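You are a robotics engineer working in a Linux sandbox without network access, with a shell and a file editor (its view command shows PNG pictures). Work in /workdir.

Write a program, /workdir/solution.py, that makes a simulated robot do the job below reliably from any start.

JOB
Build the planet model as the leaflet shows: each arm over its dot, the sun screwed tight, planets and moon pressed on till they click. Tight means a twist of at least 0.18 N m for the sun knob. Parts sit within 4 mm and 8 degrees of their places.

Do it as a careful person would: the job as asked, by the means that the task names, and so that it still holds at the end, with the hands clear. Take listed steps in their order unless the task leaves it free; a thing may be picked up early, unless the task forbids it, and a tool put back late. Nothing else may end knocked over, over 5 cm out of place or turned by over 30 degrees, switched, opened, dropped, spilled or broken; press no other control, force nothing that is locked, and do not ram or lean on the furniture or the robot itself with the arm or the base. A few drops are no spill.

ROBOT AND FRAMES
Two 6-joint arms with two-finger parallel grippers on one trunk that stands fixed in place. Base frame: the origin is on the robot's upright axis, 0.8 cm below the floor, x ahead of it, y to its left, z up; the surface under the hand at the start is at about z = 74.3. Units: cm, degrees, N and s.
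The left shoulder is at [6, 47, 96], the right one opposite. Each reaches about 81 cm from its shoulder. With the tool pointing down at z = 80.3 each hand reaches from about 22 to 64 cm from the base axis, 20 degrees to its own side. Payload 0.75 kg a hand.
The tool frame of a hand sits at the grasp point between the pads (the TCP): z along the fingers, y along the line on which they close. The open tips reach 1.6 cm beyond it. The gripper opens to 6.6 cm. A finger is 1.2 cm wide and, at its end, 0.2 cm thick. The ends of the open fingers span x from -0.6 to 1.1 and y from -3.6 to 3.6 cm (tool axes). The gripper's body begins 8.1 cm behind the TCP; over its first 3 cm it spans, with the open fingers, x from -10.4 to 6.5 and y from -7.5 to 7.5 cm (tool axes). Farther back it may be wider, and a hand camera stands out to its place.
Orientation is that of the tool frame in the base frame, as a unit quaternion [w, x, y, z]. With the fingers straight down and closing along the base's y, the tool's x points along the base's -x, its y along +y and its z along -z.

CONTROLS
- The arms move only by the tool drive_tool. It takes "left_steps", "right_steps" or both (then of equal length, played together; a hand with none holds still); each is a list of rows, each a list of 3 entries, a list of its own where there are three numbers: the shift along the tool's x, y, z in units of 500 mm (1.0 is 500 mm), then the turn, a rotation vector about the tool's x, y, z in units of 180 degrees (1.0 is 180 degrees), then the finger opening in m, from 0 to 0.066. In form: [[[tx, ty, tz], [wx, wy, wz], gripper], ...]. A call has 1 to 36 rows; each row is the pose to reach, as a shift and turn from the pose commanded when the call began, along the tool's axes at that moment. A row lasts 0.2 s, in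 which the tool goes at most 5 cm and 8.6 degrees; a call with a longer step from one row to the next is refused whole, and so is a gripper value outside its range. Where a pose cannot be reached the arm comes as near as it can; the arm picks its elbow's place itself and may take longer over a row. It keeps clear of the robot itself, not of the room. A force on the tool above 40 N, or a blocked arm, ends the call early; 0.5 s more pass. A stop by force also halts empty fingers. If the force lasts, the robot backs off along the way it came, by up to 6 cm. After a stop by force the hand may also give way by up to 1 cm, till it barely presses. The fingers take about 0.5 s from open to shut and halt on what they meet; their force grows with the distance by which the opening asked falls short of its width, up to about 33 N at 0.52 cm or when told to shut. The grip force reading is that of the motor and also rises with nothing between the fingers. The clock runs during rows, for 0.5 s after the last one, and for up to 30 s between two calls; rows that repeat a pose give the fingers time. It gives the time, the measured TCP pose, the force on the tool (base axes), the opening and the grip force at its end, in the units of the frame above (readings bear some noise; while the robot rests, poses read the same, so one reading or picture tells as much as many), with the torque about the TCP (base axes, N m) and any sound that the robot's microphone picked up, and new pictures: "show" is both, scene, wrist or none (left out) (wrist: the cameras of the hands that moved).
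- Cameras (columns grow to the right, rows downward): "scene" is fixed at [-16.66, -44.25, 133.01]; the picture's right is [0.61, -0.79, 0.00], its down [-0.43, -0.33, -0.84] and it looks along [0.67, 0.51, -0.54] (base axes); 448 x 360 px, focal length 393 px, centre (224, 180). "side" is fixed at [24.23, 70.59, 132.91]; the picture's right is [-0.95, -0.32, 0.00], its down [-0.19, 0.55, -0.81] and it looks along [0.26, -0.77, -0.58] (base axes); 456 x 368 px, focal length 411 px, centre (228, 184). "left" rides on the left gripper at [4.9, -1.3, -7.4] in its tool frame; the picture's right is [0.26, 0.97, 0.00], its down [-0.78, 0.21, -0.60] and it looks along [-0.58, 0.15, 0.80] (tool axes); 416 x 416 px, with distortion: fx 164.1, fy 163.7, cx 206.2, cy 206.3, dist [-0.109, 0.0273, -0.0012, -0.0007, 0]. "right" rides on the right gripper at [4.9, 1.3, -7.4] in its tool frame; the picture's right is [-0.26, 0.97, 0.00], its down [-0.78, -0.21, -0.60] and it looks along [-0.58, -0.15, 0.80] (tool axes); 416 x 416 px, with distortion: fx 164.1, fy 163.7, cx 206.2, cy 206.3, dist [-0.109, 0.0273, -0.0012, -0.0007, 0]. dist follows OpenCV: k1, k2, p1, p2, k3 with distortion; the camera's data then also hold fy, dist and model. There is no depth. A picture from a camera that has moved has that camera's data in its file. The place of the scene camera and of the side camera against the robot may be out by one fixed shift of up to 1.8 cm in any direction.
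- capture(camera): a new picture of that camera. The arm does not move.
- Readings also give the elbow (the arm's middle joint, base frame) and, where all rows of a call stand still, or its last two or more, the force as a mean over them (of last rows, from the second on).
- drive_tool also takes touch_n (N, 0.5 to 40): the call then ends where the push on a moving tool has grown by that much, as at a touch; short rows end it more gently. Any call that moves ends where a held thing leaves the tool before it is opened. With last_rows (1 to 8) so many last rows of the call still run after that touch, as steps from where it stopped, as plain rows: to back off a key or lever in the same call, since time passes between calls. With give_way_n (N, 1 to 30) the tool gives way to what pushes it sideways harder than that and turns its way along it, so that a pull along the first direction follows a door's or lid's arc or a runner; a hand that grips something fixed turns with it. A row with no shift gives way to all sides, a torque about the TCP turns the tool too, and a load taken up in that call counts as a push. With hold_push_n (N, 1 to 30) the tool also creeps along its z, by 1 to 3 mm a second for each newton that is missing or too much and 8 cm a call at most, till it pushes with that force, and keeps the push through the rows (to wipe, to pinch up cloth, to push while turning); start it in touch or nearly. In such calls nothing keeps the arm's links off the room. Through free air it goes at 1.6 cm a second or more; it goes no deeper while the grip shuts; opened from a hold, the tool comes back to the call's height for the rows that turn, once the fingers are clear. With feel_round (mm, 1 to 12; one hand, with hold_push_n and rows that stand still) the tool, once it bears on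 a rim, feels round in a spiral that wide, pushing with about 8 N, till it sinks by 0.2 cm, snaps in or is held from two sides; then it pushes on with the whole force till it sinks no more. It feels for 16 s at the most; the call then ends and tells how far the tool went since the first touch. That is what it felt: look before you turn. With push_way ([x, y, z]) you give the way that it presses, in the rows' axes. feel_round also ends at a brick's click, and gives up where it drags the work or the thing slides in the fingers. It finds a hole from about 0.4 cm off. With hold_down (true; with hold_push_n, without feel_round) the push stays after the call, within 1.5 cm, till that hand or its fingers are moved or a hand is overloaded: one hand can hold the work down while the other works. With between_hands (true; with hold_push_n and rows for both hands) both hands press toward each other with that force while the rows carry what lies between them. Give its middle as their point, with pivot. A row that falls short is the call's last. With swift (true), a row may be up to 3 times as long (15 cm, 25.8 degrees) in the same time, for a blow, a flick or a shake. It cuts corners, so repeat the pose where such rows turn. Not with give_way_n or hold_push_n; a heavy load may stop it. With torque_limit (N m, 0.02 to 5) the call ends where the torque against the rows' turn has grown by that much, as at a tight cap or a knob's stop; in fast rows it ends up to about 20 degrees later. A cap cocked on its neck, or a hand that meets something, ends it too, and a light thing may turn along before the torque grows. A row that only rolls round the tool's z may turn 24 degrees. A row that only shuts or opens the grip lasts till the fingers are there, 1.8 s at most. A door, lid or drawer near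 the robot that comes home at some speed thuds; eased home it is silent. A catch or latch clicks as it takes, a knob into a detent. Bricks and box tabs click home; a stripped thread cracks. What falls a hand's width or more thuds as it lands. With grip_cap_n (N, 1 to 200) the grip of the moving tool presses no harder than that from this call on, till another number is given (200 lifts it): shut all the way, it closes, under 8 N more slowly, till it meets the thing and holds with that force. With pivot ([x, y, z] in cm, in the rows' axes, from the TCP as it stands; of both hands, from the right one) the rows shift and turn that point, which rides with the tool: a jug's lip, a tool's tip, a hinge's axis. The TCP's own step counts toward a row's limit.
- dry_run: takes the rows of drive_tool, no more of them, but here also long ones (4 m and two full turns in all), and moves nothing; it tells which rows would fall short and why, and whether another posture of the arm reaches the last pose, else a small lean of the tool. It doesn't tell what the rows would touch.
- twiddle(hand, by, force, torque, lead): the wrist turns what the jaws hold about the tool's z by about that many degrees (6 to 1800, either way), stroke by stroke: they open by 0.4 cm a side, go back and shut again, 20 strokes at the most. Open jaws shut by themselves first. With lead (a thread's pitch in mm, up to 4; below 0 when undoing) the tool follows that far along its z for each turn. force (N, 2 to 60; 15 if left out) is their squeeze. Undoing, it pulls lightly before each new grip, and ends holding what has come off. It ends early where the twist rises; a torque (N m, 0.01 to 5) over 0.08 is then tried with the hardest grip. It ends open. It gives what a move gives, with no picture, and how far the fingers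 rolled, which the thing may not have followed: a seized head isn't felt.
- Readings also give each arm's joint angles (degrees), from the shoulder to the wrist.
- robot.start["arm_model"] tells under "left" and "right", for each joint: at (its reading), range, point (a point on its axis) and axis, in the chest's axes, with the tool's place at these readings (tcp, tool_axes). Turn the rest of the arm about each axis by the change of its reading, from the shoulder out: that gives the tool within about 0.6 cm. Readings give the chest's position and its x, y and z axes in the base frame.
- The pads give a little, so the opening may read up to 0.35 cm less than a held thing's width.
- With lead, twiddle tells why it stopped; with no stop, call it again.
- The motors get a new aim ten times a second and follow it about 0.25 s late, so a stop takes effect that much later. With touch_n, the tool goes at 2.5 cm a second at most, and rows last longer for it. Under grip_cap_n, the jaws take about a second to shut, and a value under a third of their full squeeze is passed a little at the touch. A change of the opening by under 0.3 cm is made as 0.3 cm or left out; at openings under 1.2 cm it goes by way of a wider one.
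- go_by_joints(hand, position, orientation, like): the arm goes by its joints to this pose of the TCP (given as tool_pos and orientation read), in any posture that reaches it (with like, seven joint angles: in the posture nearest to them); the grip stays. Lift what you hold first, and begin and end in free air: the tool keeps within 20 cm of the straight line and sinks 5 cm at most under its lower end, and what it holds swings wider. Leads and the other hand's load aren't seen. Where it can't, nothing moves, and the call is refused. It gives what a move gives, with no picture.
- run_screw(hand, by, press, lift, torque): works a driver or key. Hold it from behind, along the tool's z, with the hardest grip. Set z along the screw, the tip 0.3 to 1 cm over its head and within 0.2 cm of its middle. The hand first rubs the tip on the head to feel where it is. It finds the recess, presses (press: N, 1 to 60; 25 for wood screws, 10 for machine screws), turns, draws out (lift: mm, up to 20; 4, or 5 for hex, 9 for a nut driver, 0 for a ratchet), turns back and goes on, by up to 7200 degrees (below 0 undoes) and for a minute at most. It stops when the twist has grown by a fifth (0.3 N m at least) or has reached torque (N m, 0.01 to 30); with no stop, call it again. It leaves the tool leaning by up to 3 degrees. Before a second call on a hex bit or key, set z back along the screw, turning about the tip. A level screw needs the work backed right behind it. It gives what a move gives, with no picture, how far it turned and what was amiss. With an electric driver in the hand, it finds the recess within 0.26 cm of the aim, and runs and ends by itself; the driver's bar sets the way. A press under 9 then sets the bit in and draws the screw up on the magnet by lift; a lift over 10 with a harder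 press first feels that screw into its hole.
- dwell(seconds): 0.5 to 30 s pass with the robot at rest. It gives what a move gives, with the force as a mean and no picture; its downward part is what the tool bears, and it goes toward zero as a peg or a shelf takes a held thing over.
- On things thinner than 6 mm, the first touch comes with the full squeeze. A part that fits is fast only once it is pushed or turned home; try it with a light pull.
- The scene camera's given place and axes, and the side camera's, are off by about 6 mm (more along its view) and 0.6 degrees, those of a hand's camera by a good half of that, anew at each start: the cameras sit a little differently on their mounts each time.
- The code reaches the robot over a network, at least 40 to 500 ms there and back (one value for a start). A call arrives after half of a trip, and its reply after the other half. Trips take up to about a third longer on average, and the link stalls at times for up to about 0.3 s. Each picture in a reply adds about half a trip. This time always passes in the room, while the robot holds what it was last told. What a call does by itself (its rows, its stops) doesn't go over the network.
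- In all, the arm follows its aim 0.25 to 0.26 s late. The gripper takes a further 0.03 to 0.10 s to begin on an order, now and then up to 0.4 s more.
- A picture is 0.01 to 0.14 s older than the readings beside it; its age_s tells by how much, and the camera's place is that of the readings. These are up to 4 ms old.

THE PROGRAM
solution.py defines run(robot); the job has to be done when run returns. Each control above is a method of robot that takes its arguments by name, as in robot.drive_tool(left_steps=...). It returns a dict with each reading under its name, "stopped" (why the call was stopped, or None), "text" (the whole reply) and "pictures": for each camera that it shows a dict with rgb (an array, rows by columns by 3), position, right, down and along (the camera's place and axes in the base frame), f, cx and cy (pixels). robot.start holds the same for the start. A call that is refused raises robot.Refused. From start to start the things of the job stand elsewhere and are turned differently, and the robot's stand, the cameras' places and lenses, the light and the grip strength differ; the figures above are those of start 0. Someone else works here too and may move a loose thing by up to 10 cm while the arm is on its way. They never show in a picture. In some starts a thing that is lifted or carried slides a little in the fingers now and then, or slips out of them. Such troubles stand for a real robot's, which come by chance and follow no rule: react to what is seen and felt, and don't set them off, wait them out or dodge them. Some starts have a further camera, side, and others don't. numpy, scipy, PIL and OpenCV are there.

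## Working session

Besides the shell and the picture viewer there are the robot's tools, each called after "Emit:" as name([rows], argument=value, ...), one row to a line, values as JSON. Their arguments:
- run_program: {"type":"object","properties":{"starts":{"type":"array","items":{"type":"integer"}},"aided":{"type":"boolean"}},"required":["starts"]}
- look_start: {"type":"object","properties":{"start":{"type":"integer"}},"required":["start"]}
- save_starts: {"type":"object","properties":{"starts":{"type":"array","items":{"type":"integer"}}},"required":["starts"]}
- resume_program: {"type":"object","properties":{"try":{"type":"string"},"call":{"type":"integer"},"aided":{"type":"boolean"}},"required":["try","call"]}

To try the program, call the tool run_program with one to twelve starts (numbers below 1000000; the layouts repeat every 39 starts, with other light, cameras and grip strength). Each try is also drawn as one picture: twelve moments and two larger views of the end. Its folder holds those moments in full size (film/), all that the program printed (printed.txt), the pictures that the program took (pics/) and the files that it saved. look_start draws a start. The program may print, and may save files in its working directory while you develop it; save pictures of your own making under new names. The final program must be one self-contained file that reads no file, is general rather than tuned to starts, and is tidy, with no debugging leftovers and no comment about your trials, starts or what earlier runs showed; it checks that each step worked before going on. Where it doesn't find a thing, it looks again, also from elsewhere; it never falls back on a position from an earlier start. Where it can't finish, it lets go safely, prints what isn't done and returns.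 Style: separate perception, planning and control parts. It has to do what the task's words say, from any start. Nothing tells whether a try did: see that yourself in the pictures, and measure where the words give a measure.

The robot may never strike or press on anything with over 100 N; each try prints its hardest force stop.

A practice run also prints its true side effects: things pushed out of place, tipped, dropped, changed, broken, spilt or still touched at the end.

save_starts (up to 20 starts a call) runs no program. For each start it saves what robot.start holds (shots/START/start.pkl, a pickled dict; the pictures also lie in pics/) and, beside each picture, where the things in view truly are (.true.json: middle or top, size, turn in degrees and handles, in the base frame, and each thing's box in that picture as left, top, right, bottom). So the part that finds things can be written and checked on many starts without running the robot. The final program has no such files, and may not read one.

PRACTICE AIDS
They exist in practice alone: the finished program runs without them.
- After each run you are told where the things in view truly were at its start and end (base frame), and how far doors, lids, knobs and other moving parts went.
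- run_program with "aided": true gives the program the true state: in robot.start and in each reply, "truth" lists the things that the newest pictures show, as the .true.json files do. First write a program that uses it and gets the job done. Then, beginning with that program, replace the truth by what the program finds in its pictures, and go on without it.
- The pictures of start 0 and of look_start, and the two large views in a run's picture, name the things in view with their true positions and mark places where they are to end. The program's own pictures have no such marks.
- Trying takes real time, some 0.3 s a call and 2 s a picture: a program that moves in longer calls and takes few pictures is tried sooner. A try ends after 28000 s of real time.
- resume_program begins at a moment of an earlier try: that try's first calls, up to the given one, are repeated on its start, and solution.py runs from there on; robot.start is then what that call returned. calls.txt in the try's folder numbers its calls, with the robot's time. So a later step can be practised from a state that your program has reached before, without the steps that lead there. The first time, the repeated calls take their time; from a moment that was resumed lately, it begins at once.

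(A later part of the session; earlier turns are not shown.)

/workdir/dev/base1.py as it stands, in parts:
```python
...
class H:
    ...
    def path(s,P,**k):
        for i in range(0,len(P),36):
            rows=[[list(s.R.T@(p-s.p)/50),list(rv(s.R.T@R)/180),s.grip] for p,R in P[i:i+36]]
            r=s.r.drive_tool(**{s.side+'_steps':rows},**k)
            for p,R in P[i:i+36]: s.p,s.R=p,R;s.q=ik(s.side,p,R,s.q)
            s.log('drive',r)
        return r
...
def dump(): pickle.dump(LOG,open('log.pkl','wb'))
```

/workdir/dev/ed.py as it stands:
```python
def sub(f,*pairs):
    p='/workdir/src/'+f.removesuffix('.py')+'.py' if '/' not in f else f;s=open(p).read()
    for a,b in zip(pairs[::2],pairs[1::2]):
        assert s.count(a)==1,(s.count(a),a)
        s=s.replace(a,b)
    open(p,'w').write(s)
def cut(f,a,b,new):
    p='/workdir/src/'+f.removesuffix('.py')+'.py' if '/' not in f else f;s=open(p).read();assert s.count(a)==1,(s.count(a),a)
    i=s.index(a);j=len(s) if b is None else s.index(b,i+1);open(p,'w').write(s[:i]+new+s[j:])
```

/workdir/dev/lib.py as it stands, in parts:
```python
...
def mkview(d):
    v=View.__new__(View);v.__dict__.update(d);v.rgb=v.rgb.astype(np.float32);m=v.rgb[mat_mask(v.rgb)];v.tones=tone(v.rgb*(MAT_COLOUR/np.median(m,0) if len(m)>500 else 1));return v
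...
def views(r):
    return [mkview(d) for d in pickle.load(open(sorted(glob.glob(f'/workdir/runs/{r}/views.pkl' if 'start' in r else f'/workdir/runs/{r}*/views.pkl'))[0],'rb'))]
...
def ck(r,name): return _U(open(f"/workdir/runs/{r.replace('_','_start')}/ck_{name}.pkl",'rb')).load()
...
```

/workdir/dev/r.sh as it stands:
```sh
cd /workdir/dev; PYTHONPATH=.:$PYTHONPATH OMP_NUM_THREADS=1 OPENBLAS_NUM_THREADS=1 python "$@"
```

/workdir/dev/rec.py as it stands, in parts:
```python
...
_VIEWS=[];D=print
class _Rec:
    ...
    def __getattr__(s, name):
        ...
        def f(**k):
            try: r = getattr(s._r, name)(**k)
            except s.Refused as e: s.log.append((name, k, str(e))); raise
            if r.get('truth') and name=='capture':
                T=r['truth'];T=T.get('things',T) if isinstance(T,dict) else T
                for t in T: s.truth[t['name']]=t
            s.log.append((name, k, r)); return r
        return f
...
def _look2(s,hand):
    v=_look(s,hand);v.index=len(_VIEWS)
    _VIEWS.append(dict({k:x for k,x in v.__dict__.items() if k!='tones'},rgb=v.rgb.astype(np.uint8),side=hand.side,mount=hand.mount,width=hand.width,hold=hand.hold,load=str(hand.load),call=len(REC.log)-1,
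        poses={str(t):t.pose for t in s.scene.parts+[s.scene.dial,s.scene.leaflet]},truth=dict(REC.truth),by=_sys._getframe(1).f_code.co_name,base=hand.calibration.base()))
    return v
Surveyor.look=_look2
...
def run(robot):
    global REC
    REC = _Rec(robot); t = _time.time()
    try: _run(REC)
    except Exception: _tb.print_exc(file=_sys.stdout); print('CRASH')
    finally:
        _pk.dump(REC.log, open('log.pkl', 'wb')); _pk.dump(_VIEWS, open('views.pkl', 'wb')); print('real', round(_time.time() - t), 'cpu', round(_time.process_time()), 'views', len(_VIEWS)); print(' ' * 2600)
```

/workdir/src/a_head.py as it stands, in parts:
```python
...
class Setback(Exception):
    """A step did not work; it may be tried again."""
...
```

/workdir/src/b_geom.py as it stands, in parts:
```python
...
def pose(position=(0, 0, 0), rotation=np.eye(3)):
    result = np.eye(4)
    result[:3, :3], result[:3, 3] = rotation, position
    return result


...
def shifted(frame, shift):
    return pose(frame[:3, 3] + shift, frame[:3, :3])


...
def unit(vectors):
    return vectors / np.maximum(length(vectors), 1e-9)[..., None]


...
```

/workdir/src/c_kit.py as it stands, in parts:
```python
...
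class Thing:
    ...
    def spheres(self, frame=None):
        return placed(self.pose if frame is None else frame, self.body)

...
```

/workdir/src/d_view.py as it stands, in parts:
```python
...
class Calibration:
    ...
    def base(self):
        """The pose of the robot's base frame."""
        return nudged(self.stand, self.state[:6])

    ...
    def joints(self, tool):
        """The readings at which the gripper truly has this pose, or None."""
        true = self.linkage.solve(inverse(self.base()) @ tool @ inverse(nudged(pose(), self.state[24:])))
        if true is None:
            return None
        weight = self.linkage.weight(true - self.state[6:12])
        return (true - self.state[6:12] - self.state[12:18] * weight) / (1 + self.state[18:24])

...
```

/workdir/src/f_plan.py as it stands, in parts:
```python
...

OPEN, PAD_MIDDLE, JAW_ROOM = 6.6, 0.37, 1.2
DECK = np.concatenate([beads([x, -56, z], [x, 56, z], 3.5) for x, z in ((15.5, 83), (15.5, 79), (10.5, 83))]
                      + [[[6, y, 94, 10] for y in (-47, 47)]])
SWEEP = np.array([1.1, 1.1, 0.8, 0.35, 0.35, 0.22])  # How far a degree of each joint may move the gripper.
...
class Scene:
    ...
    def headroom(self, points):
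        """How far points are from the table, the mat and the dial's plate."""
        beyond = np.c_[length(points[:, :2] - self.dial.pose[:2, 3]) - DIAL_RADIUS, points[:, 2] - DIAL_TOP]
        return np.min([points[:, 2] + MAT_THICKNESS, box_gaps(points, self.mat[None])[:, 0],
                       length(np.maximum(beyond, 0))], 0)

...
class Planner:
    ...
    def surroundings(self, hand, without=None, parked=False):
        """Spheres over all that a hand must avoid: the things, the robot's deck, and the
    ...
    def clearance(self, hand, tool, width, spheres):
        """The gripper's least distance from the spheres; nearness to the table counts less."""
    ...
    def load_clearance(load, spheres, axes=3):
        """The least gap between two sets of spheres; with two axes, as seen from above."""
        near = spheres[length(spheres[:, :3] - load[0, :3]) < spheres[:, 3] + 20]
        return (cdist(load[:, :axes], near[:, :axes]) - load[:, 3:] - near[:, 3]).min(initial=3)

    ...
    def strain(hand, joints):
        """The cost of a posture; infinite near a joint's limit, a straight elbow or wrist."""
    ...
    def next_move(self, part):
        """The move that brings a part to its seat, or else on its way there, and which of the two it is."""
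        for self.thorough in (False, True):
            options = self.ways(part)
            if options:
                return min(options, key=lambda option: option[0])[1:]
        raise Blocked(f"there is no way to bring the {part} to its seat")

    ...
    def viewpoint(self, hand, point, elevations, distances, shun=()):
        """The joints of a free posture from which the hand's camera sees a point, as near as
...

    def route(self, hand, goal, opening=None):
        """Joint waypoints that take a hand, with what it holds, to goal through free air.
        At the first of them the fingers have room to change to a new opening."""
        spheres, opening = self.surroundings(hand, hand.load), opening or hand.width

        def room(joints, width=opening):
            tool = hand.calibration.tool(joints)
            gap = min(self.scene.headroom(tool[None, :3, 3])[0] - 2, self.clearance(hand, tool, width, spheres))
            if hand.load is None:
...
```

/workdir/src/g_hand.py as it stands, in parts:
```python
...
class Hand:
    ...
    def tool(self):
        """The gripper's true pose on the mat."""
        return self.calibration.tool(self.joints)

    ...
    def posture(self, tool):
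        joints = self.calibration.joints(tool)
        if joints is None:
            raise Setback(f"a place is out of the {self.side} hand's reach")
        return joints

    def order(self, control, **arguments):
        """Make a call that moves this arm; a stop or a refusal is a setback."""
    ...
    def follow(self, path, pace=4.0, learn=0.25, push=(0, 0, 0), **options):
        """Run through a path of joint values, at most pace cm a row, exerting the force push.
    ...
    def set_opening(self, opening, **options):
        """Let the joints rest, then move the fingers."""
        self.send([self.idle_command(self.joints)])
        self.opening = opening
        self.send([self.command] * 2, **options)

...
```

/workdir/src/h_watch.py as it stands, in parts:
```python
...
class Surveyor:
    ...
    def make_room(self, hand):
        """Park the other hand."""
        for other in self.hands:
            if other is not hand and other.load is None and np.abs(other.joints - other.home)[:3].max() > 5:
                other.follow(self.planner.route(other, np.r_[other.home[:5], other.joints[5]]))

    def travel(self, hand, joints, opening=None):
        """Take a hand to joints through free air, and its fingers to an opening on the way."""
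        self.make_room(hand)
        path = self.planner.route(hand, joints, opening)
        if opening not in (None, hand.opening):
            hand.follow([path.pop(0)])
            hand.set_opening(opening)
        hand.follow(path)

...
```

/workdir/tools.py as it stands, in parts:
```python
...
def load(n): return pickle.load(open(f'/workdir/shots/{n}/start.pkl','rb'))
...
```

```bash
cd /workdir && cp -r src bak/src_f && cat dev/lib.py dev/ed.py dev/q2.py && ls -la runs/039_start67 | head -70 && df -h /workdir | tail -1 && du -sh runs
```

```text
import sys,glob,pickle,time
sys.path.insert(0,'/workdir')
from tools import *
for f in sorted(glob.glob('/workdir/src/*.py')): exec(compile(open(f).read(),f,'exec'))
np.set_printoptions(precision=2, suppress=True, linewidth=170)
def getlog(r):
    return pickle.load(open(sorted(glob.glob(f'/workdir/runs/{r}*/log.pkl'))[0] if 'start' not in r else f'/workdir/runs/{r}/log.pkl','rb'))
class Fake:
    class Refused(Exception): pass
    def __init__(s,log): s.start=log[0][2]
def frames(log,side,stand=None):
    h=Hand(Fake(log),side,pose([-50,0,-74.3]) if stand is None else stand);out=[]
    for n,k,r in log[1:]:
        if isinstance(r,str): continue
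        if f'{side}_tool_pos' in r: h.read(r)
        if side in (r.get('pictures') or {}): out.append((h.joints.copy(),h.width,View(r['pictures'][side])))
    return h,out
def mkview(d):
    v=View.__new__(View);v.__dict__.update(d);v.rgb=v.rgb.astype(np.float32);m=v.rgb[mat_mask(v.rgb)];v.tones=tone(v.rgb*(MAT_COLOUR/np.median(m,0) if len(m)>500 else 1));return v
def sv(n):
    o=pickle.load(open(f'/workdir/tmp/sv{n}.pkl','rb'))
    return [mkview(d) for d in o['left']+o['right']],o
def crop(v,point,half,size=300,draw=(),up=True):
    """virtual pinhole looking at point; half = cm half-width"""
    a=unit(point-v.position);r=unit(np.cross(a,Z)) if abs(a[2])<.98 else unit(np.cross(a,X));d=np.cross(a,r)
    g=np.linspace(-half,half,size);P=point+g[None,:,None]*r+g[:,None,None]*d
    im=cv2.remap(v.rgb,v.project(P).astype(np.float32),None,cv2.INTER_CUBIC).clip(0,255).astype(np.uint8)
    for k,Q in enumerate(draw):
        w=Q-v.position;w=w*length(point-v.position)/(w@a)[:,None]
        for x,y in np.c_[w@r,w@d]/half*(size-1)/2+(size-1)/2:
            if abs(x)<1e4 and abs(y)<1e4: cv2.circle(im,(int(round(x)),int(round(y))),1 if size>330 else 0,[(255,0,255),(0,255,255),(255,0,0)][k%3],-1)
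    return im
def outl(p,f,v): return apply(f,p.outline(apply(inverse(f),v.position))[0])
def true_pose(t,M):
    p=[p for p in make_parts() if str(p)==t['name']][0]
    c=np.array([*t['centre'][:2],t['foot_top_z'][0]+p.foot])
    if p.kind=='arm': c-=(t['size'][0]/2-1.3)*spoke(t['yaw'])
    return M@pose(c,turn(Z*t['yaw']))
def true_world(n):
    T=truth(n);st=load(n);d=T['star dial']
    class R: start=st
    M=pose([-50,0,-d['foot_top_z'][0]]);H=[Hand(R,s,M) for s in('left','right')]
    for h in H: h.joints=h.home
    sc=Scene();sc.dial.pose=M@pose([*d['centre'][:2],d['foot_top_z'][0]],turn(Z*d['yaw']));sc.mat[1,2]=-.8
    for p in sc.parts:
        if str(p) in T: p.pose=true_pose(T[str(p)],M)
    return sc,H,Planner(sc,H)
def views(r):
    return [mkview(d) for d in pickle.load(open(sorted(glob.glob(f'/workdir/runs/{r}/views.pkl' if 'start' in r else f'/workdir/runs/{r}*/views.pkl'))[0],'rb'))]
def label(im,t): cv2.putText(im,str(t),(3,13),0,0.45,(255,255,255),1);return im
def moves(r,S=None):
    L=getlog(r.replace('_','_start'));H={h.side:h for h in S.hands} if S else {s:Hand(Fake(L),s,pose()) for s in('left','right')};C={s:h.linkage.forward(h.command) for s,h in H.items()};out=[]
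    for i,(n,k,rep) in enumerate(L):
        if isinstance(rep,str): continue
        if n=='go_by_joints':
            C[k['hand']]=pose(k['position'],Rotation.from_quat(np.roll(k['orientation'],-1)).as_matrix());H[k['hand']].read(rep)
        if n=='drive_tool':
            s='left' if 'left_steps' in k else 'right';h=H[s];j0=h.joints;h.read(rep)
            P=[C[s]]+[C[s]@pose(np.array(a)*50,turn(np.array(b)*180)) for a,b,g in k[s+'_steps']];C[s]=P[-1]
            out.append(dict(i=i,side=s,P=P,cmd=np.array([np.full(6,np.nan) if (q:=h.linkage.solve(p)) is None else q for p in P]),j0=j0,j=h.joints,w=h.linkage.weight(h.joints),F=h.force,T=np.array(rep[s+'_torque']),open=k[s+'_steps'][-1][2],h=h,rep=rep,k=k))
    return out
REC=None;D=print
def TR(p): return None
class _U(pickle.Unpickler):
    def persistent_load(s,k): return globals()[k]
def ck(r,name): return _U(open(f"/workdir/runs/{r.replace('_','_start')}/ck_{name}.pkl",'rb')).load()
def why(S,p,frame):
    pl=S.planner
    for h in S.hands:
        sp=np.r_[pl.surroundings(h,p,parked=True),p.spheres(frame)[length(p.body[:,:3])>1.3]]
        for c,g in pl.grasps(p,frame):
            t=frame@g;q=h.calibration.joints(t);q2=h.calibration.joints(shifted(t,Z*pl.rise(p,frame)))
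            if q is None: continue
            boxes,_=gripper_shape(round(p.span+1.2,1));gap=box_gaps(apply(inverse(t),sp[:,:3]),boxes).min(1)-sp[:,3]
            print(h.side,'lean %.0f yb %.0f'%(np.degrees(np.arcsin(g[2,0])),bearing(g[:,1])),np.round(q),'%.1f %.1f'%(pl.strain(h,q),pl.strain(h,q2)),'gap %.2f'%gap.min(),sp[gap.argmin()],'%.1f'%pl.station_cost(h,p,frame,g,pl.surroundings(h,p,parked=True),pl.rise(p,frame)))
def plan_map(S,name='a'):
    im=np.full((700,1000,3),255,np.uint8);c=S.scene.dial.pose[:3,3];f=lambda p:(int(500-(p[1]-c[1])*10),int(400-(p[0]-c[0])*10))
    cv2.rectangle(im,f(S.scene.mat[0]),f(S.scene.mat[1]),(0,150,0))
    for s in S.scene.obstacles(): cv2.circle(im,f(s),int(s[3]*10),(255,0,0) if s[3]==.25 and s[2]==.25 else (0,0,0))
    return im
def sub(f,*pairs):
    p='/workdir/src/'+f.removesuffix('.py')+'.py' if '/' not in f else f;s=open(p).read()
    for a,b in zip(pairs[::2],pairs[1::2]):
        assert s.count(a)==1,(s.count(a),a)
        s=s.replace(a,b)
    open(p,'w').write(s)
def cut(f,a,b,new):
    p='/workdir/src/'+f.removesuffix('.py')+'.py' if '/' not in f else f;s=open(p).read();assert s.count(a)==1,(s.count(a),a)
    i=s.index(a);j=len(s) if b is None else s.index(b,i+1);open(p,'w').write(s[:i]+new+s[j:])
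import re,glob,sys,numpy as np
np.set_printoptions(precision=2,suppress=True,linewidth=200)
def vecs(s): return [np.array(x.split(),float) for x in re.findall(r'\[([^\],]*)\]',s)]
for f in sorted(sum([glob.glob(f'/workdir/runs/{a}*/printed.txt') for a in sys.argv[1:]],[])):
    L=open(f).read().split('\n');out=[];cur=None
    for i,l in enumerate(L):
        if re.match(r'\w+ (ball|knob) (left|right).*True',l): w=l.split();cur=dict(n=w[0][:3]+w[2][0]+w[4],f='',p=[],t=[],x='');out.append(cur)
        if l.startswith('FAKE'): cur['f']='F'
        if l.startswith('  hold') and cur: t=re.search(r'\], [-\d.]+, (\d+),',l);tl=t and t.group(1)
        if l.startswith('  peck'): cur['p'].append(vecs(l));cur['t'].append(tl)
        if 'go over' in l: cur['x']='XX'
    print(f.split('/')[3][9:],' | '.join('%s%s t%s %d%s%s'%(c['n'],c['f'],c['t'][0],len(c['p']),c['x'],' t%s %s'%(c['t'][-1],c['p'][-1][2]) if len(c['p'])>1 else '') for c in out if c['p']))
total 282028
drwxr-xr-x   4 agent agent      4096 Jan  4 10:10 .
drwxr-xr-x 111 agent agent      4096 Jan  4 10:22 ..
-rw-r--r--   1 agent agent     24658 Jan  1  1970 calls.txt
-rw-r--r--   1 agent agent    118196 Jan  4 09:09 ck_eartharm.pkl
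-rw-r--r--   1 agent agent    117255 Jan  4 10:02 ck_earthball.pkl
-rw-r--r--   1 agent agent    118025 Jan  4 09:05 ck_jupiterarm.pkl
-rw-r--r--   1 agent agent    117266 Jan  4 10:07 ck_jupiterball.pkl
-rw-r--r--   1 agent agent    118199 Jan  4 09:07 ck_marsarm.pkl
-rw-r--r--   1 agent agent    117407 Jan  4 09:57 ck_marsball.pkl
-rw-r--r--   1 agent agent    117883 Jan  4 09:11 ck_mercuryarm.pkl
-rw-r--r--   1 agent agent    117408 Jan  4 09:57 ck_mercuryball.pkl
-rw-r--r--   1 agent agent    117408 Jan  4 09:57 ck_mercuryball0.pkl
-rw-r--r--   1 agent agent    117409 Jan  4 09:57 ck_mercuryball1.pkl
-rw-r--r--   1 agent agent    117409 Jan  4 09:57 ck_mercuryball10.pkl
-rw-r--r--   1 agent agent    117409 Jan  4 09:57 ck_mercuryball11.pkl
-rw-r--r--   1 agent agent    117409 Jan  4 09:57 ck_mercuryball12.pkl
-rw-r--r--   1 agent agent    117409 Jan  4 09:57 ck_mercuryball13.pkl
-rw-r--r--   1 agent agent    117409 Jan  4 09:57 ck_mercuryball14.pkl
-rw-r--r--   1 agent agent    117409 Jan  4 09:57 ck_mercuryball15.pkl
-rw-r--r--   1 agent agent    117409 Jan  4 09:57 ck_mercuryball16.pkl
-rw-r--r--   1 agent agent    117409 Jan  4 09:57 ck_mercuryball17.pkl
-rw-r--r--   1 agent agent    117409 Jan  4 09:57 ck_mercuryball18.pkl
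-rw-r--r--   1 agent agent    117409 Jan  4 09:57 ck_mercuryball19.pkl
-rw-r--r--   1 agent agent    117409 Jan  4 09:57 ck_mercuryball2.pkl
-rw-r--r--   1 agent agent    117409 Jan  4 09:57 ck_mercuryball20.pkl
-rw-r--r--   1 agent agent    117409 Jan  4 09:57 ck_mercuryball21.pkl
-rw-r--r--   1 agent agent    117409 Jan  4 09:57 ck_mercuryball22.pkl
-rw-r--r--   1 agent agent    117409 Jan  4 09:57 ck_mercuryball23.pkl
-rw-r--r--   1 agent agent    117409 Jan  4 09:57 ck_mercuryball3.pkl
-rw-r--r--   1 agent agent    117409 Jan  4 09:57 ck_mercuryball4.pkl
-rw-r--r--   1 agent agent    117409 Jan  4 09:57 ck_mercuryball5.pkl
-rw-r--r--   1 agent agent    117409 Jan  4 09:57 ck_mercuryball6.pkl
-rw-r--r--   1 agent agent    117409 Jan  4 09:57 ck_mercuryball7.pkl
-rw-r--r--   1 agent agent    117409 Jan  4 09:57 ck_mercuryball8.pkl
-rw-r--r--   1 agent agent    117409 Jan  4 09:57 ck_mercuryball9.pkl
-rw-r--r--   1 agent agent    117269 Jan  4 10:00 ck_moonball.pkl
-rw-r--r--   1 agent agent    117907 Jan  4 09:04 ck_saturnarm.pkl
-rw-r--r--   1 agent agent    117256 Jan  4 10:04 ck_saturnball.pkl
-rw-r--r--   1 agent agent    117864 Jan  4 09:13 ck_spacercollar.pkl
-rw-r--r--   1 agent agent    117865 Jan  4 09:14 ck_sunknob.pkl
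-rw-r--r--   1 agent agent    118200 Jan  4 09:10 ck_venusarm.pkl
-rw-r--r--   1 agent agent    117668 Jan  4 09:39 ck_venusball.pkl
drwxr-xr-x   2 agent agent      4096 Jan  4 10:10 film
-rw-r--r--   1 agent agent   1377448 Jan  1  1970 film.png
-rw-r--r--   1 agent agent 124461028 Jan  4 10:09 log.pkl
drwxr-xr-x   2 agent agent     20480 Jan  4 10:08 pics
-rw-r--r--   1 agent agent     25907 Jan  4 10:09 printed.txt
-rw-r--r--   1 agent agent    107996 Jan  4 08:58 solution.py
-rw-r--r--   1 agent agent 158103215 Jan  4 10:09 views.pkl
/dev/vda        252G   20G   62G  25% /
17G	runs
```

```bash
cd /workdir && python - <<'E'
import sys; sys.path.insert(0,'dev')
from ed import *
sub('/workdir/dev/rec.py',"s.log.append((name, k, r)); return r","s.log.append((name, k, {a:b for a,b in r.items() if a not in('pictures','truth')})); return r",
"    _VIEWS.append(dict({k","    _VIEWS.append(0);_f=open('views.pkl','ab');_pk.dump(dict({k",
"base=hand.calibration.base()))\n","base=hand.calibration.base()),_f);_f.close()\n",
" _pk.dump(_VIEWS, open('views.pkl', 'wb'));","")
sub('/workdir/dev/lib.py',"""    return [mkview(d) for d in pickle.load(open(sorted(glob.glob(f'/workdir/runs/{r}/views.pkl' if 'start' in r else f'/workdir/runs/{r}*/views.pkl'))[0],'rb'))]""",
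"""    f=open(sorted(glob.glob(f'/workdir/runs/{r}/views.pkl' if 'start' in r else f'/workdir/runs/{r}*/views.pkl'))[0],'rb');o=[]
    while f.peek(1):
        d=pickle.load(f);o+=d if isinstance(d,list) else [d]
    return [mkview(d) for d in o]""")
E
cat > /tmp/a.py <<'E'
from lib import *
S=ck('039_67','mercuryball')
p=[p for p in S.scene.parts if str(p)=='mercury ball'][0]
print(p.pose[:3,3],S.scene.dial.pose[:3,3])
for h in S.hands: print(h.side,h.joints,h.tool[:3,3],h.width,h.opening,h.home)
pl=S.planner
for h in S.hands:
    sp=pl.surroundings(h);print(h.side,pl.clearance(h,h.tool,h.width,sp),pl.clearance(h,h.tool,6.6,sp))
    for z in (0,2,5,10,16):
        q=h.calibration.joints(shifted(h.tool,Z*z));print(z,q,pl.strain(h,q),pl.clearance(h,shifted(h.tool,Z*z),h.width,sp),pl.clearance(h,shifted(h.tool,Z*z),6.6,sp))
E
sh dev/r.sh /tmp/a.py; grep -n -B12 -A3 -m1 'no free' runs/039_start67/printed.txt | cut -c1-160;  grep -n -B4 'no free' runs/039_start71/printed.txt runs/039_start72/printed.txt runs/037*/printed.txt| grep -v '^--' | cut -c1-160 | head -70
```

```text
[ -9.27 -13.68   1.1 ] [ 6.17 -0.4   0.  ]
left [-10.39 -13.62 104.71   0.21  88.72 163.3 ] [-16.86  42.22  30.76] 6.6 6.6 [-10.12 -14.13 105.22  -0.    88.91 -10.12]
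right [ 33.14  52.89  37.19  18.79  58.79 148.1 ] [10.45 -3.52 17.62] 3.15 3.2 [ 10.12 -14.13 105.22   0.    88.91  10.12]
left 3.0 3.0
0 [-10.39 -13.62 104.71   0.21  88.72 163.3 ] 0.09331386787881504 3.0 3.0
2 [-10.39 -13.58 100.86   0.2   92.53 163.27] 0.09763825814812321 3.0 3.0
5 [-10.39 -13.05  94.61   0.2   98.26 163.21] 0.1083958855431549 3.0 3.0
10 [-10.39 -10.87  82.68   0.18 108.04 163.12] 0.15829932317277956 3.0 3.0
16 [-10.38  -5.62  64.57   0.12 120.96 162.98] 1.0955243875431915 3.0 3.0
right 1.967015062486365 0.6624681378004866
0 [ 33.14  52.89  37.19  18.79  58.79 148.1 ] 0.723807451761039 1.967015062486365 0.6624681378004866
2 [ 33.13  53.19  32.8   18.13  62.73 149.42] 1.308138516982906 3.0 2.442142943347496
5 [ 33.12  56.22  21.19  17.12  71.06 151.92] inf 3.0 3.0
10 None inf 3.0 3.0
16 None inf 3.0 3.0
189-  hold 160 True [-0.01  0.    0.   -0.    0.   -0.  ] 1.77 ([60.1, -4.3, 89.6], -100.0, 5, [88.3, 90.8])
190-  peck 3 [0.02 0.01 1.05] [-0.06  0.    0.44] [-0.01  0.02  0.43] [-0.01  0.02  0.43]
191-  hold 161 True [-0. -0.  0. -0. -0. -0.] 1.75 ([60.1, -4.2, 89.7], -100.0, 5, [88.5, 90.9])
192-  peck 4 [-0.04 -0.05  0.96] [-0.04 -0.07  0.53] [-0.   -0.04  0.53] [-0.   -0.04  0.53]
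193-  hold 162 True [-0.  0.  0. -0. -0. -0.] 1.75 ([60.0, -4.3, 89.6], -100.0, 5, [88.3, 90.8])
194-  peck 5 [-0.1  -0.03  0.89] [-0.15 -0.    0.48] [-0.11  0.02  0.47] [-0.11  0.02  0.47]
195-  hold 163 True [ 0. -0.  0. -0. -0. -0.] 1.75 ([60.0, -4.2, 89.9], -100.0, 6, [88.6, 91.1])
196-  peck 6 [ 0.11 -0.1   0.98] [ 0.01 -0.09  0.45] [ 0.02 -0.1   0.45] [ 0.02 -0.1   0.45]
197-  hold 164 True [-0.  0.  0. -0. -0. -0.] 1.75 ([60.1, -4.4, 89.7], -100.0, 5, [88.4, 90.9])
198-  !! snap None
199-  peck 7 [0.02 0.18 0.82] [-0.04  0.2  -0.03] [-0.04  0.18 -0.05] [-0.04  0.12 -0.24]
200-checkpoint mercuryball call 772
201:Setback: no free way for the right hand
202-checkpoint mercuryball0 call 772
203-Setback: no free way for the right hand
204-checkpoint mercuryball1 call 773
runs/039_start71/printed.txt-214-checkpoint marsball call 844
runs/039_start71/printed.txt-215-  inspect mars ball (array([ 0.02, -0.  ,  0.07,  0.  , -0.  , -0.08]), np.float64(1.2874646252650677), np.float64(0.0)) [176, 
runs/039_start71/printed.txt-216-  axis [-0.    0.06  1.  ] tilt 4 ev 5.3/3.6
runs/039_start71/printed.txt-217-mars ball left lean 35 yb -90 cost 2.3 True 1367.2
runs/039_start71/printed.txt:218:Setback: no free way for the left hand
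runs/039_start71/printed.txt-219-checkpoint marsball0 call 855
runs/039_start71/printed.txt-220-  inspect mars ball (array([ 0.  ,  0.01,  0.06,  0.  , -0.  ,  0.08]), np.float64(1.2792050336436218), np.float64(0.0)) [180, 
runs/039_start71/printed.txt-221-  axis [-0.05  0.05  1.  ] tilt 4 ev 6.3/3.7
runs/039_start71/printed.txt-222-mars ball left lean 35 yb -90 cost 2.3 True 1393.6
runs/039_start71/printed.txt:223:Setback: no free way for the left hand
runs/039_start71/printed.txt-224-checkpoint marsball1 call 867
runs/039_start71/printed.txt-225-  inspect mars ball (array([-0.  , -0.  ,  0.06,  0.  , -0.  ,  0.04]), np.float64(1.282749181530048), np.float64(0.0)) [184, 1
runs/039_start71/printed.txt-226-  axis [-0.05  0.05  1.  ] tilt 4 ev 5.9/3.0
runs/039_start71/printed.txt-227-mars ball left lean 35 yb -90 cost 2.3 True 1421.9
runs/039_start71/printed.txt:228:Setback: no free way for the left hand
runs/039_start71/printed.txt-229-checkpoint marsball2 call 880
runs/039_start71/printed.txt-230-  inspect mars ball (array([-0.  ,  0.  ,  0.06,  0.  , -0.  ,  0.08]), np.float64(1.2797624216855887), np.float64(0.0)) [188, 
runs/039_start71/printed.txt-231-  axis [-0.06  0.09  0.99] tilt 6 ev 6.8/3.6
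runs/039_start71/printed.txt-232-mars ball left lean 35 yb -90 cost 2.3 True 1449.4
runs/039_start71/printed.txt:233:Setback: no free way for the left hand
runs/039_start71/printed.txt-234-checkpoint marsball3 call 893
runs/039_start71/printed.txt-235-  inspect mars ball (array([-0.  ,  0.  ,  0.06,  0.  , -0.  ,  0.03]), np.float64(1.2794150689136727), np.float64(0.0)) [192, 
runs/039_start71/printed.txt-236-  axis [-0.05  0.05  1.  ] tilt 4 ev 5.5/2.7
runs/039_start71/printed.txt-237-mars ball left lean 35 yb -90 cost 2.3 True 1477.8
runs/039_start71/printed.txt:238:Setback: no free way for the left hand
runs/039_start71/printed.txt-239-checkpoint marsball4 call 906
runs/039_start71/printed.txt-240-  inspect mars ball (array([ 0.  ,  0.  ,  0.06,  0.  , -0.  ,  0.08]), np.float64(1.276453005429772), np.float64(0.0)) [196, 1
runs/039_start71/printed.txt-241-  axis [-0.05  0.05  1.  ] tilt 4 ev 5.6/3.1
runs/039_start71/printed.txt-242-mars ball left lean 35 yb -90 cost 2.3 True 1505.3
runs/039_start71/printed.txt:243:Setback: no free way for the left hand
runs/039_start71/printed.txt-244-checkpoint marsball5 call 919
runs/039_start71/printed.txt-245-  inspect mars ball (array([ 0.  , -0.  ,  0.06,  0.  , -0.  ,  0.08]), np.float64(1.2805249406585018), np.float64(0.0)) [200, 
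runs/039_start71/printed.txt-246-  axis [-0.05  0.05  1.  ] tilt 4 ev 5.7/3.5
runs/039_start71/printed.txt-247-mars ball left lean 35 yb -90 cost 2.3 True 1532.5
runs/039_start71/printed.txt:248:Setback: no free way for the left hand
runs/039_start72/printed.txt-223-  found earth ball [  1.81 -19.68   1.4 ] [  3.43 -26.99   1.4 ] tilt 0 ([48.6, -21.5, 75.8], -147.0, 64, [74.1, 77.5]) [169, 1
runs/039_start72/printed.txt-224-  inspect earth ball (array([ 0.  , -0.02, -0.29,  0.  ,  0.  ,  0.09]), np.float64(1.1072099274614182), np.float64(0.0)) [173,
runs/039_start72/printed.txt-225-  axis [ 0.41 -0.78  0.48] tilt 61 ev 7.1/-5.0!
runs/039_start72/printed.txt-226-earth ball right lean -31 yb 28 cost 1.4 False 1415.1
runs/039_start72/printed.txt:227:Setback: no free way for the right hand
runs/039_start72/printed.txt-228-checkpoint earthball0 call 784
runs/039_start72/printed.txt-229-  inspect earth ball (array([-0.01,  0.02, -0.  ,  0.  ,  0.  ,  0.11]), np.float64(1.1040778639553894), np.float64(61.47047193
runs/039_start72/printed.txt-230-  axis [ 0.41 -0.8   0.44] tilt 64 ev 12.8/-5.5!
runs/039_start72/printed.txt-231-earth ball right lean -34 yb 27 cost 1.0 False 1462.0
runs/039_start72/printed.txt:232:Setback: no free way for the right hand
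runs/037_start13/printed.txt-48-PECK 42 [-0.07  0.04  0.9 ] [-0.1   0.05  0.47] [-0.14  0.05  0.48] [-0.12  0.06  0.47] [0.05 0.11 1.12] 7 7
runs/037_start13/printed.txt-49-Setback: tilted
runs/037_start13/printed.txt-50-checkpoint jupiterball2 call 156
runs/037_start13/printed.txt-51-jupiter ball right lean 30 yb -90 cost 0.3 False 1923.2
runs/037_start13/printed.txt:52:Setback: no free way for the left hand
runs/037_start13/printed.txt-53-checkpoint jupiterball3 call 160
runs/037_start13/printed.txt-54-jupiter ball right lean 30 yb -90 cost 0.4 False 1923.2
runs/037_start13/printed.txt:55:Setback: no free way for the left hand
runs/037_start13/printed.txt-56-checkpoint jupiterball4 call 160
runs/037_start13/printed.txt-57-jupiter ball right lean 30 yb -90 cost 0.3 False 1923.2
runs/037_start13/printed.txt:58:Setback: no free way for the left hand
runs/037_start13/printed.txt-59-checkpoint jupiterball5 call 160
runs/037_start13/printed.txt-60-jupiter ball right lean 30 yb -90 cost 0.3 False 1923.2
runs/037_start13/printed.txt:61:Setback: no free way for the left hand
runs/037_start13/printed.txt-62-checkpoint jupiterball6 call 160
runs/037_start13/printed.txt-63-jupiter ball right lean 30 yb -90 cost 0.4 False 1923.2
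runs/037_start13/printed.txt:64:Setback: no free way for the left hand
runs/037_start13/printed.txt-65-checkpoint jupiterball7 call 160
runs/037_start13/printed.txt-66-jupiter ball right lean 30 yb -90 cost 0.3 False 1923.2
runs/037_start13/printed.txt:67:Setback: no free way for the left hand
runs/037_start13/printed.txt-68-checkpoint jupiterball8 call 160
runs/037_start13/printed.txt-69-jupiter ball right lean 30 yb -90 cost 0.4 False 1923.2
runs/037_start13/printed.txt:70:Setback: no free way for the left hand
runs/037_start13/printed.txt-71-checkpoint jupiterball9 call 160
runs/037_start13/printed.txt-72-jupiter ball right lean 30 yb -90 cost 0.3 False 1923.2
```

```bash
cd /workdir && cat > /tmp/a.py <<'E'
from lib import *
def diag(S,h,goal,opening=None):
    pl=S.planner;sp=pl.surroundings(h,h.load);opening=opening or h.width
    for nm,q0,w in(('start',h.joints,h.width),('goal',goal,opening)):
        for z in (0,2,5,10,16):
            t=shifted(h.calibration.tool(q0),Z*z);q=h.calibration.joints(t)
            print(nm,z,q,'%.1f %.2f %.2f'%(pl.strain(h,q),pl.clearance(h,t,w,sp),pl.clearance(h,t,opening,sp)),t[:3,3])
    try: print(len(pl.route(h,goal,opening)))
    except Setback as e: print(e)
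for r,n,nm in (('039_71','marsball0','mars ball'),('039_72','earthball0','earth ball')):
    S=ck(r,n);p=[p for p in S.scene.parts if str(p)==nm][0]
    m,f=S.planner.next_move(p);h=m.hand;print(r,h.side,h.load)
    if h.load is None: diag(S,h,h.posture(shifted(m.source@m.grasp,6*Z)),p.span+1.2)
S=ck('037_13','jupiterball3');h=S.hands[0];diag(S,h,np.r_[h.home[:5],h.joints[5]])
E
sh dev/r.sh /tmp/a.py
```

```text
039_71 left None
start 0 [ -33.18   58.92   39.12    3.91   82.41 -106.7 ] 0.6 1.66 -0.09 [ 3.98 17.4   7.69]
start 2 [ -33.19   58.01   37.06    3.91   85.38 -106.76] 0.8 1.66 -0.09 [ 3.98 17.4   9.69]
start 5 [ -33.2    57.5    32.34    3.92   90.61 -106.86] 1.4 1.43 -0.34 [ 3.98 17.4  12.69]
start 10 None inf 3.00 3.00 [ 3.98 17.4  17.69]
start 16 None inf 3.00 3.00 [ 3.98 17.4  23.69]
goal 0 [-17.66  42.95  77.5  -36.83  52.66 -92.29] 0.0 2.71 2.71 [ 4.   23.13  7.75]
goal 2 [-17.67  40.96  76.99 -35.57  54.54 -94.37] 0.0 2.71 2.71 [ 4.   23.13  9.75]
goal 5 [-17.68  38.27  75.69 -33.79  57.6  -97.47] 0.0 2.48 2.48 [ 4.   23.13 12.75]
goal 10 [ -17.71   34.64   72.08  -31.19   63.34 -102.59] 0.0 3.00 3.00 [ 4.   23.13 17.75]
goal 16 [ -17.74   31.95   65.05  -28.74   71.31 -108.68] 0.1 3.00 3.00 [ 4.   23.13 23.75]
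no free way for the left hand
039_72 right None
start 0 [30.54 41.33 78.61 25.08 61.19 81.6 ] 0.0 1.57 0.62 [ -1.56 -12.93   6.13]
start 2 [30.54 39.38 77.99 24.51 63.54 82.79] 0.0 1.15 0.86 [ -1.56 -12.93   8.13]
start 5 [30.54 36.76 76.53 23.75 67.29 84.57] 0.0 1.65 0.66 [ -1.56 -12.93  11.13]
start 10 [30.54 33.25 72.65 22.73 74.11 87.56] 0.0 3.00 2.48 [ -1.56 -12.93  16.13]
start 16 [30.55 30.75 65.27 21.96 83.31 91.26] 0.1 3.00 3.00 [ -1.56 -12.93  22.13]
goal 0 [17.8  39.99 80.62 33.67 67.04 68.32] 0.0 3.00 3.00 [  2.17 -20.38   7.7 ]
goal 2 [17.8  38.03 79.97 33.09 69.24 69.84] 0.0 3.00 3.00 [  2.17 -20.38   9.7 ]
goal 5 [17.8  35.39 78.49 32.31 72.74 72.15] 0.0 3.00 3.00 [  2.17 -20.38  12.7 ]
goal 10 [17.8  31.85 74.58 31.3  79.13 76.11] 0.0 3.00 3.00 [  2.17 -20.38  17.7 ]
goal 16 [17.8  29.28 67.24 30.67 87.71 81.12] 0.1 3.00 3.00 [  2.17 -20.38  23.7 ]
no free way for the right hand
start 0 [-79.38  58.4   46.18  77.41  65.88 -99.7 ] 0.3 3.00 3.00 [-11.42 -10.79  18.73]
start 2 [-79.38  56.92  45.19  76.45  66.62 -97.16] 0.3 1.99 1.99 [-11.42 -10.79  20.73]
start 5 [-79.38  55.18  42.77  74.94  67.96 -92.94] 0.4 1.06 1.06 [-11.42 -10.79  23.73]
start 10 [-79.38  54.05  35.39  72.23  70.99 -84.53] 0.9 0.01 0.01 [-11.42 -10.79  28.73]
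start 16 None inf 3.00 3.00 [-11.42 -10.79  34.73]
goal 0 [-10.12 -14.15 105.25  -0.    88.9  -99.7 ] 0.0 3.00 3.00 [-20.38  41.59  32.6 ]
goal 2 [ -10.15  -14.07  101.36   -0.01   92.7  -100.02] 0.0 3.00 3.00 [-20.38  41.59  34.6 ]
goal 5 [ -10.18  -13.5    95.06   -0.07   98.41 -100.5 ] 0.0 3.00 3.00 [-20.38  41.59  37.6 ]
goal 10 [ -10.24  -11.25   83.04   -0.28  108.16 -101.37] 0.1 3.00 3.00 [-20.38  41.59  42.6 ]
goal 16 [ -10.31   -5.89   64.77   -0.84  121.04 -102.69] 1.1 3.00 3.00 [-20.38  41.59  48.6 ]
no free way for the left hand
```

```bash
cd /workdir && python - <<'E'
import sys; sys.path.insert(0,'dev')
from ed import *
cut('f_plan','    def route(self',None,'''    def room(self, hand, joints, width, spheres):
        """The least distance of the gripper and its load from all else."""
        tool = hand.calibration.tool(joints)
        gap = min(self.scene.headroom(tool[None, :3, 3])[0] - 2, self.clearance(hand, tool, width, spheres))
        if hand.load is None:
            return gap
        load = hand.load.spheres(tool @ hand.hold)
        return min(gap, self.load_clearance(load, spheres), (self.scene.headroom(load[:, :3]) - load[:, 3]).min())

    def sprout(self, hand, paths, attempt):
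        """One of the paths with a further step: at first straight up, later at random or homeward."""
        upward = attempt < len(EXITS)
        path = paths[0 if upward else self.random.integers(len(paths))]
        if upward or attempt % 2:
            shift = Z * EXITS[attempt] if upward else self.random.normal(3 * Z, 3)
            return path + [hand.calibration.joints(shifted(hand.calibration.tool(path[-1]), shift))]
        step = self.random.normal(hand.home, [15, 8, 8, 10, 15, 0]) - path[-1]
        return path + [path[-1] + step * [self.random.uniform(), 1, 1, 1, 1, 0] * self.random.uniform(0.2, 1)]

    def route(self, hand, goal, opening=None):
        """Two stretches of joint waypoints that take a hand, with what it holds, to goal through
        free air. Between them the fingers have room to change to a new opening."""
        room = partial(self.room, hand, spheres=self.surroundings(hand, hand.load))
        widths = np.linspace(hand.width, opening or hand.width, 3)

        def free(start, end, width, least):
            return all(room(joints, width) >= least
                       for joints in np.linspace(start, end, int(np.abs(end - start) @ SWEEP / 1.5) + 2))

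        def grow(paths, width):
            *path, start, end = self.sprout(hand, paths, attempt)
            if (self.strain(hand, end) < np.inf and abs(end[5] - start[5]) < 90
                    and free(start, end, width, min(margin, room(paths[0][0], width) - 0.1))):
                paths.append(path + [start, end])

        outward, inward, tried = [[hand.joints]], [[goal]], set()
        margin = np.clip(0.8 * min(room(hand.joints, widths[0]), room(goal, widths[2])), 0.1, 1.8)
        for attempt in range(200 * (room(goal, widths[2]) > -0.1)):
            pairs = sorted(set(product(range(len(outward)), range(len(inward)))) - tried,
                           key=lambda pair: np.abs(np.diff(outward[pair[0]] + inward[pair[1]][::-1], axis=0)).sum())
            for pair in pairs[:9]:
                first, last = outward[pair[0]], inward[pair[1]]
                if (all(room(first[-1], width) >= margin for width in widths)
                        and free(last[-1], first[-1], widths[2], margin)):
                    return first[1:], last[::-1]
                tried.add(pair)
            grow(outward, widths[0])
            grow(inward, widths[2])
            margin *= 0.993
        raise Setback(f"no free way for the {hand.side} hand")
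''')
sub('f_plan','OPEN, PAD_MIDDLE, JAW_ROOM = 6.6, 0.37, 1.2\n','OPEN, PAD_MIDDLE, JAW_ROOM = 6.6, 0.37, 1.2\nEXITS = (5, 10, 16, 2)  # The heights by which a hand tries to rise clear, in this order.\n')
sub('h_watch','''                other.follow(self.planner.route(other, np.r_[other.home[:5], other.joints[5]]))''',
'''                other.follow(sum(self.planner.route(other, np.r_[other.home[:5], other.joints[5]]), []))''',
'''        path = self.planner.route(hand, joints, opening)
        if opening not in (None, hand.opening):
            hand.follow([path.pop(0)])
            hand.set_opening(opening)
        hand.follow(path)''','''        first, last = self.planner.route(hand, joints, opening)
        if opening in (None, hand.opening):
            return hand.follow(first + last)
        if first:
            hand.follow(first)
        hand.set_opening(opening)
        hand.follow(last)''')
E
cat > /tmp/a.py <<'E'
from lib import *
def diag(S,h,goal,opening=None):
  for k in range(5):
    t=time.time()
    try: a,b=S.planner.route(h,goal,opening);print(len(a),len(b),'%.0f'%(np.abs(np.diff([h.joints]+a+b,axis=0))@SWEEP).sum(),'%.1fs'%(time.time()-t),end=' | ')
    except Setback as e: print(e,'%.1fs'%(time.time()-t))
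  print()
for r,n,nm in (('039_71','marsball0','mars ball'),('039_72','earthball0','earth ball'),('039_67','mercuryball','mercury ball')):
    S=ck(r,n);p=[p for p in S.scene.parts if str(p)==nm][0]
    m,f=S.planner.next_move(p);h=m.hand;print(r,h.side,h.load)
    if h.load is None: diag(S,h,h.posture(shifted(m.source@m.grasp,6*Z)),p.span+1.2)
S=ck('037_13','jupiterball3');h=S.hands[0];diag(S,h,np.r_[h.home[:5],h.joints[5]]);print(S.hands[1].tool[:3,3])
E
sh dev/r.sh /tmp/a.py
```

```text
039_71 left None
1 1 165 0.1s | 2 1 265 0.1s | 2 2 112 0.1s | 2 1 200 0.1s | 2 2 117 0.1s | 
039_72 right None
1 1 125 0.1s | 1 1 59 0.1s | 1 1 87 0.1s | 1 1 190 0.1s | 1 1 180 0.1s | 
039_67 right None
0 2 180 0.1s | 0 2 180 0.1s | 0 2 180 0.1s | 0 2 180 0.1s | 0 2 180 0.1s | 
2 1 251 1.4s | 2 1 255 0.8s | 2 1 294 1.3s | 2 1 253 1.0s | 1 1 239 0.5s | 
[ -1.46 -10.61  19.94]
```

```bash
cd /workdir && cat > /tmp/a.py <<'E'
from lib import *
rng=np.random.default_rng(0)
for r,n in (('039_67','jupiterball'),('039_71','marsball0'),('039_72','saturnarm'),('039_65','marsarm')):
    S=ck(r,n);pl=S.planner;c=S.scene.dial.pose[:3,3];T=[];F=0;Ls=[]
    for h in S.hands:
        for o in S.hands: o.joints=o.home
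        for k in range(25):
            pt=c+rng.uniform([-14,-4,0],[14,30,12])*[1,h.sign,k%2]
            q=pl.viewpoint(h,pt,(rng.uniform(43,88),),(11.5,14,17),[unit(rng.normal(size=3))])
            if q is None: continue
            t=time.time()
            try: a,b=pl.route(h,q,6.6);Ls.append(len(a+b))
            except Setback: F+=1
            T.append(time.time()-t);h.joints=q;h.width=rng.choice([6.6,3])
    print(r,len(T),F,'%.2f %.2f'%(np.mean(T),max(T)),np.bincount(Ls))
E
time sh dev/r.sh /tmp/a.py
```

```text
039_67 37 0 0.04 0.14 [ 0 16 11 10]
039_71 40 0 0.04 0.23 [ 0 20  8 11  1]
039_72 47 0 0.03 0.15 [ 0 24 15  8]
039_65 44 0 0.05 0.22 [ 0 18 12 14]
real	0m14.908s
user	0m14.781s
sys	0m0.047s
```

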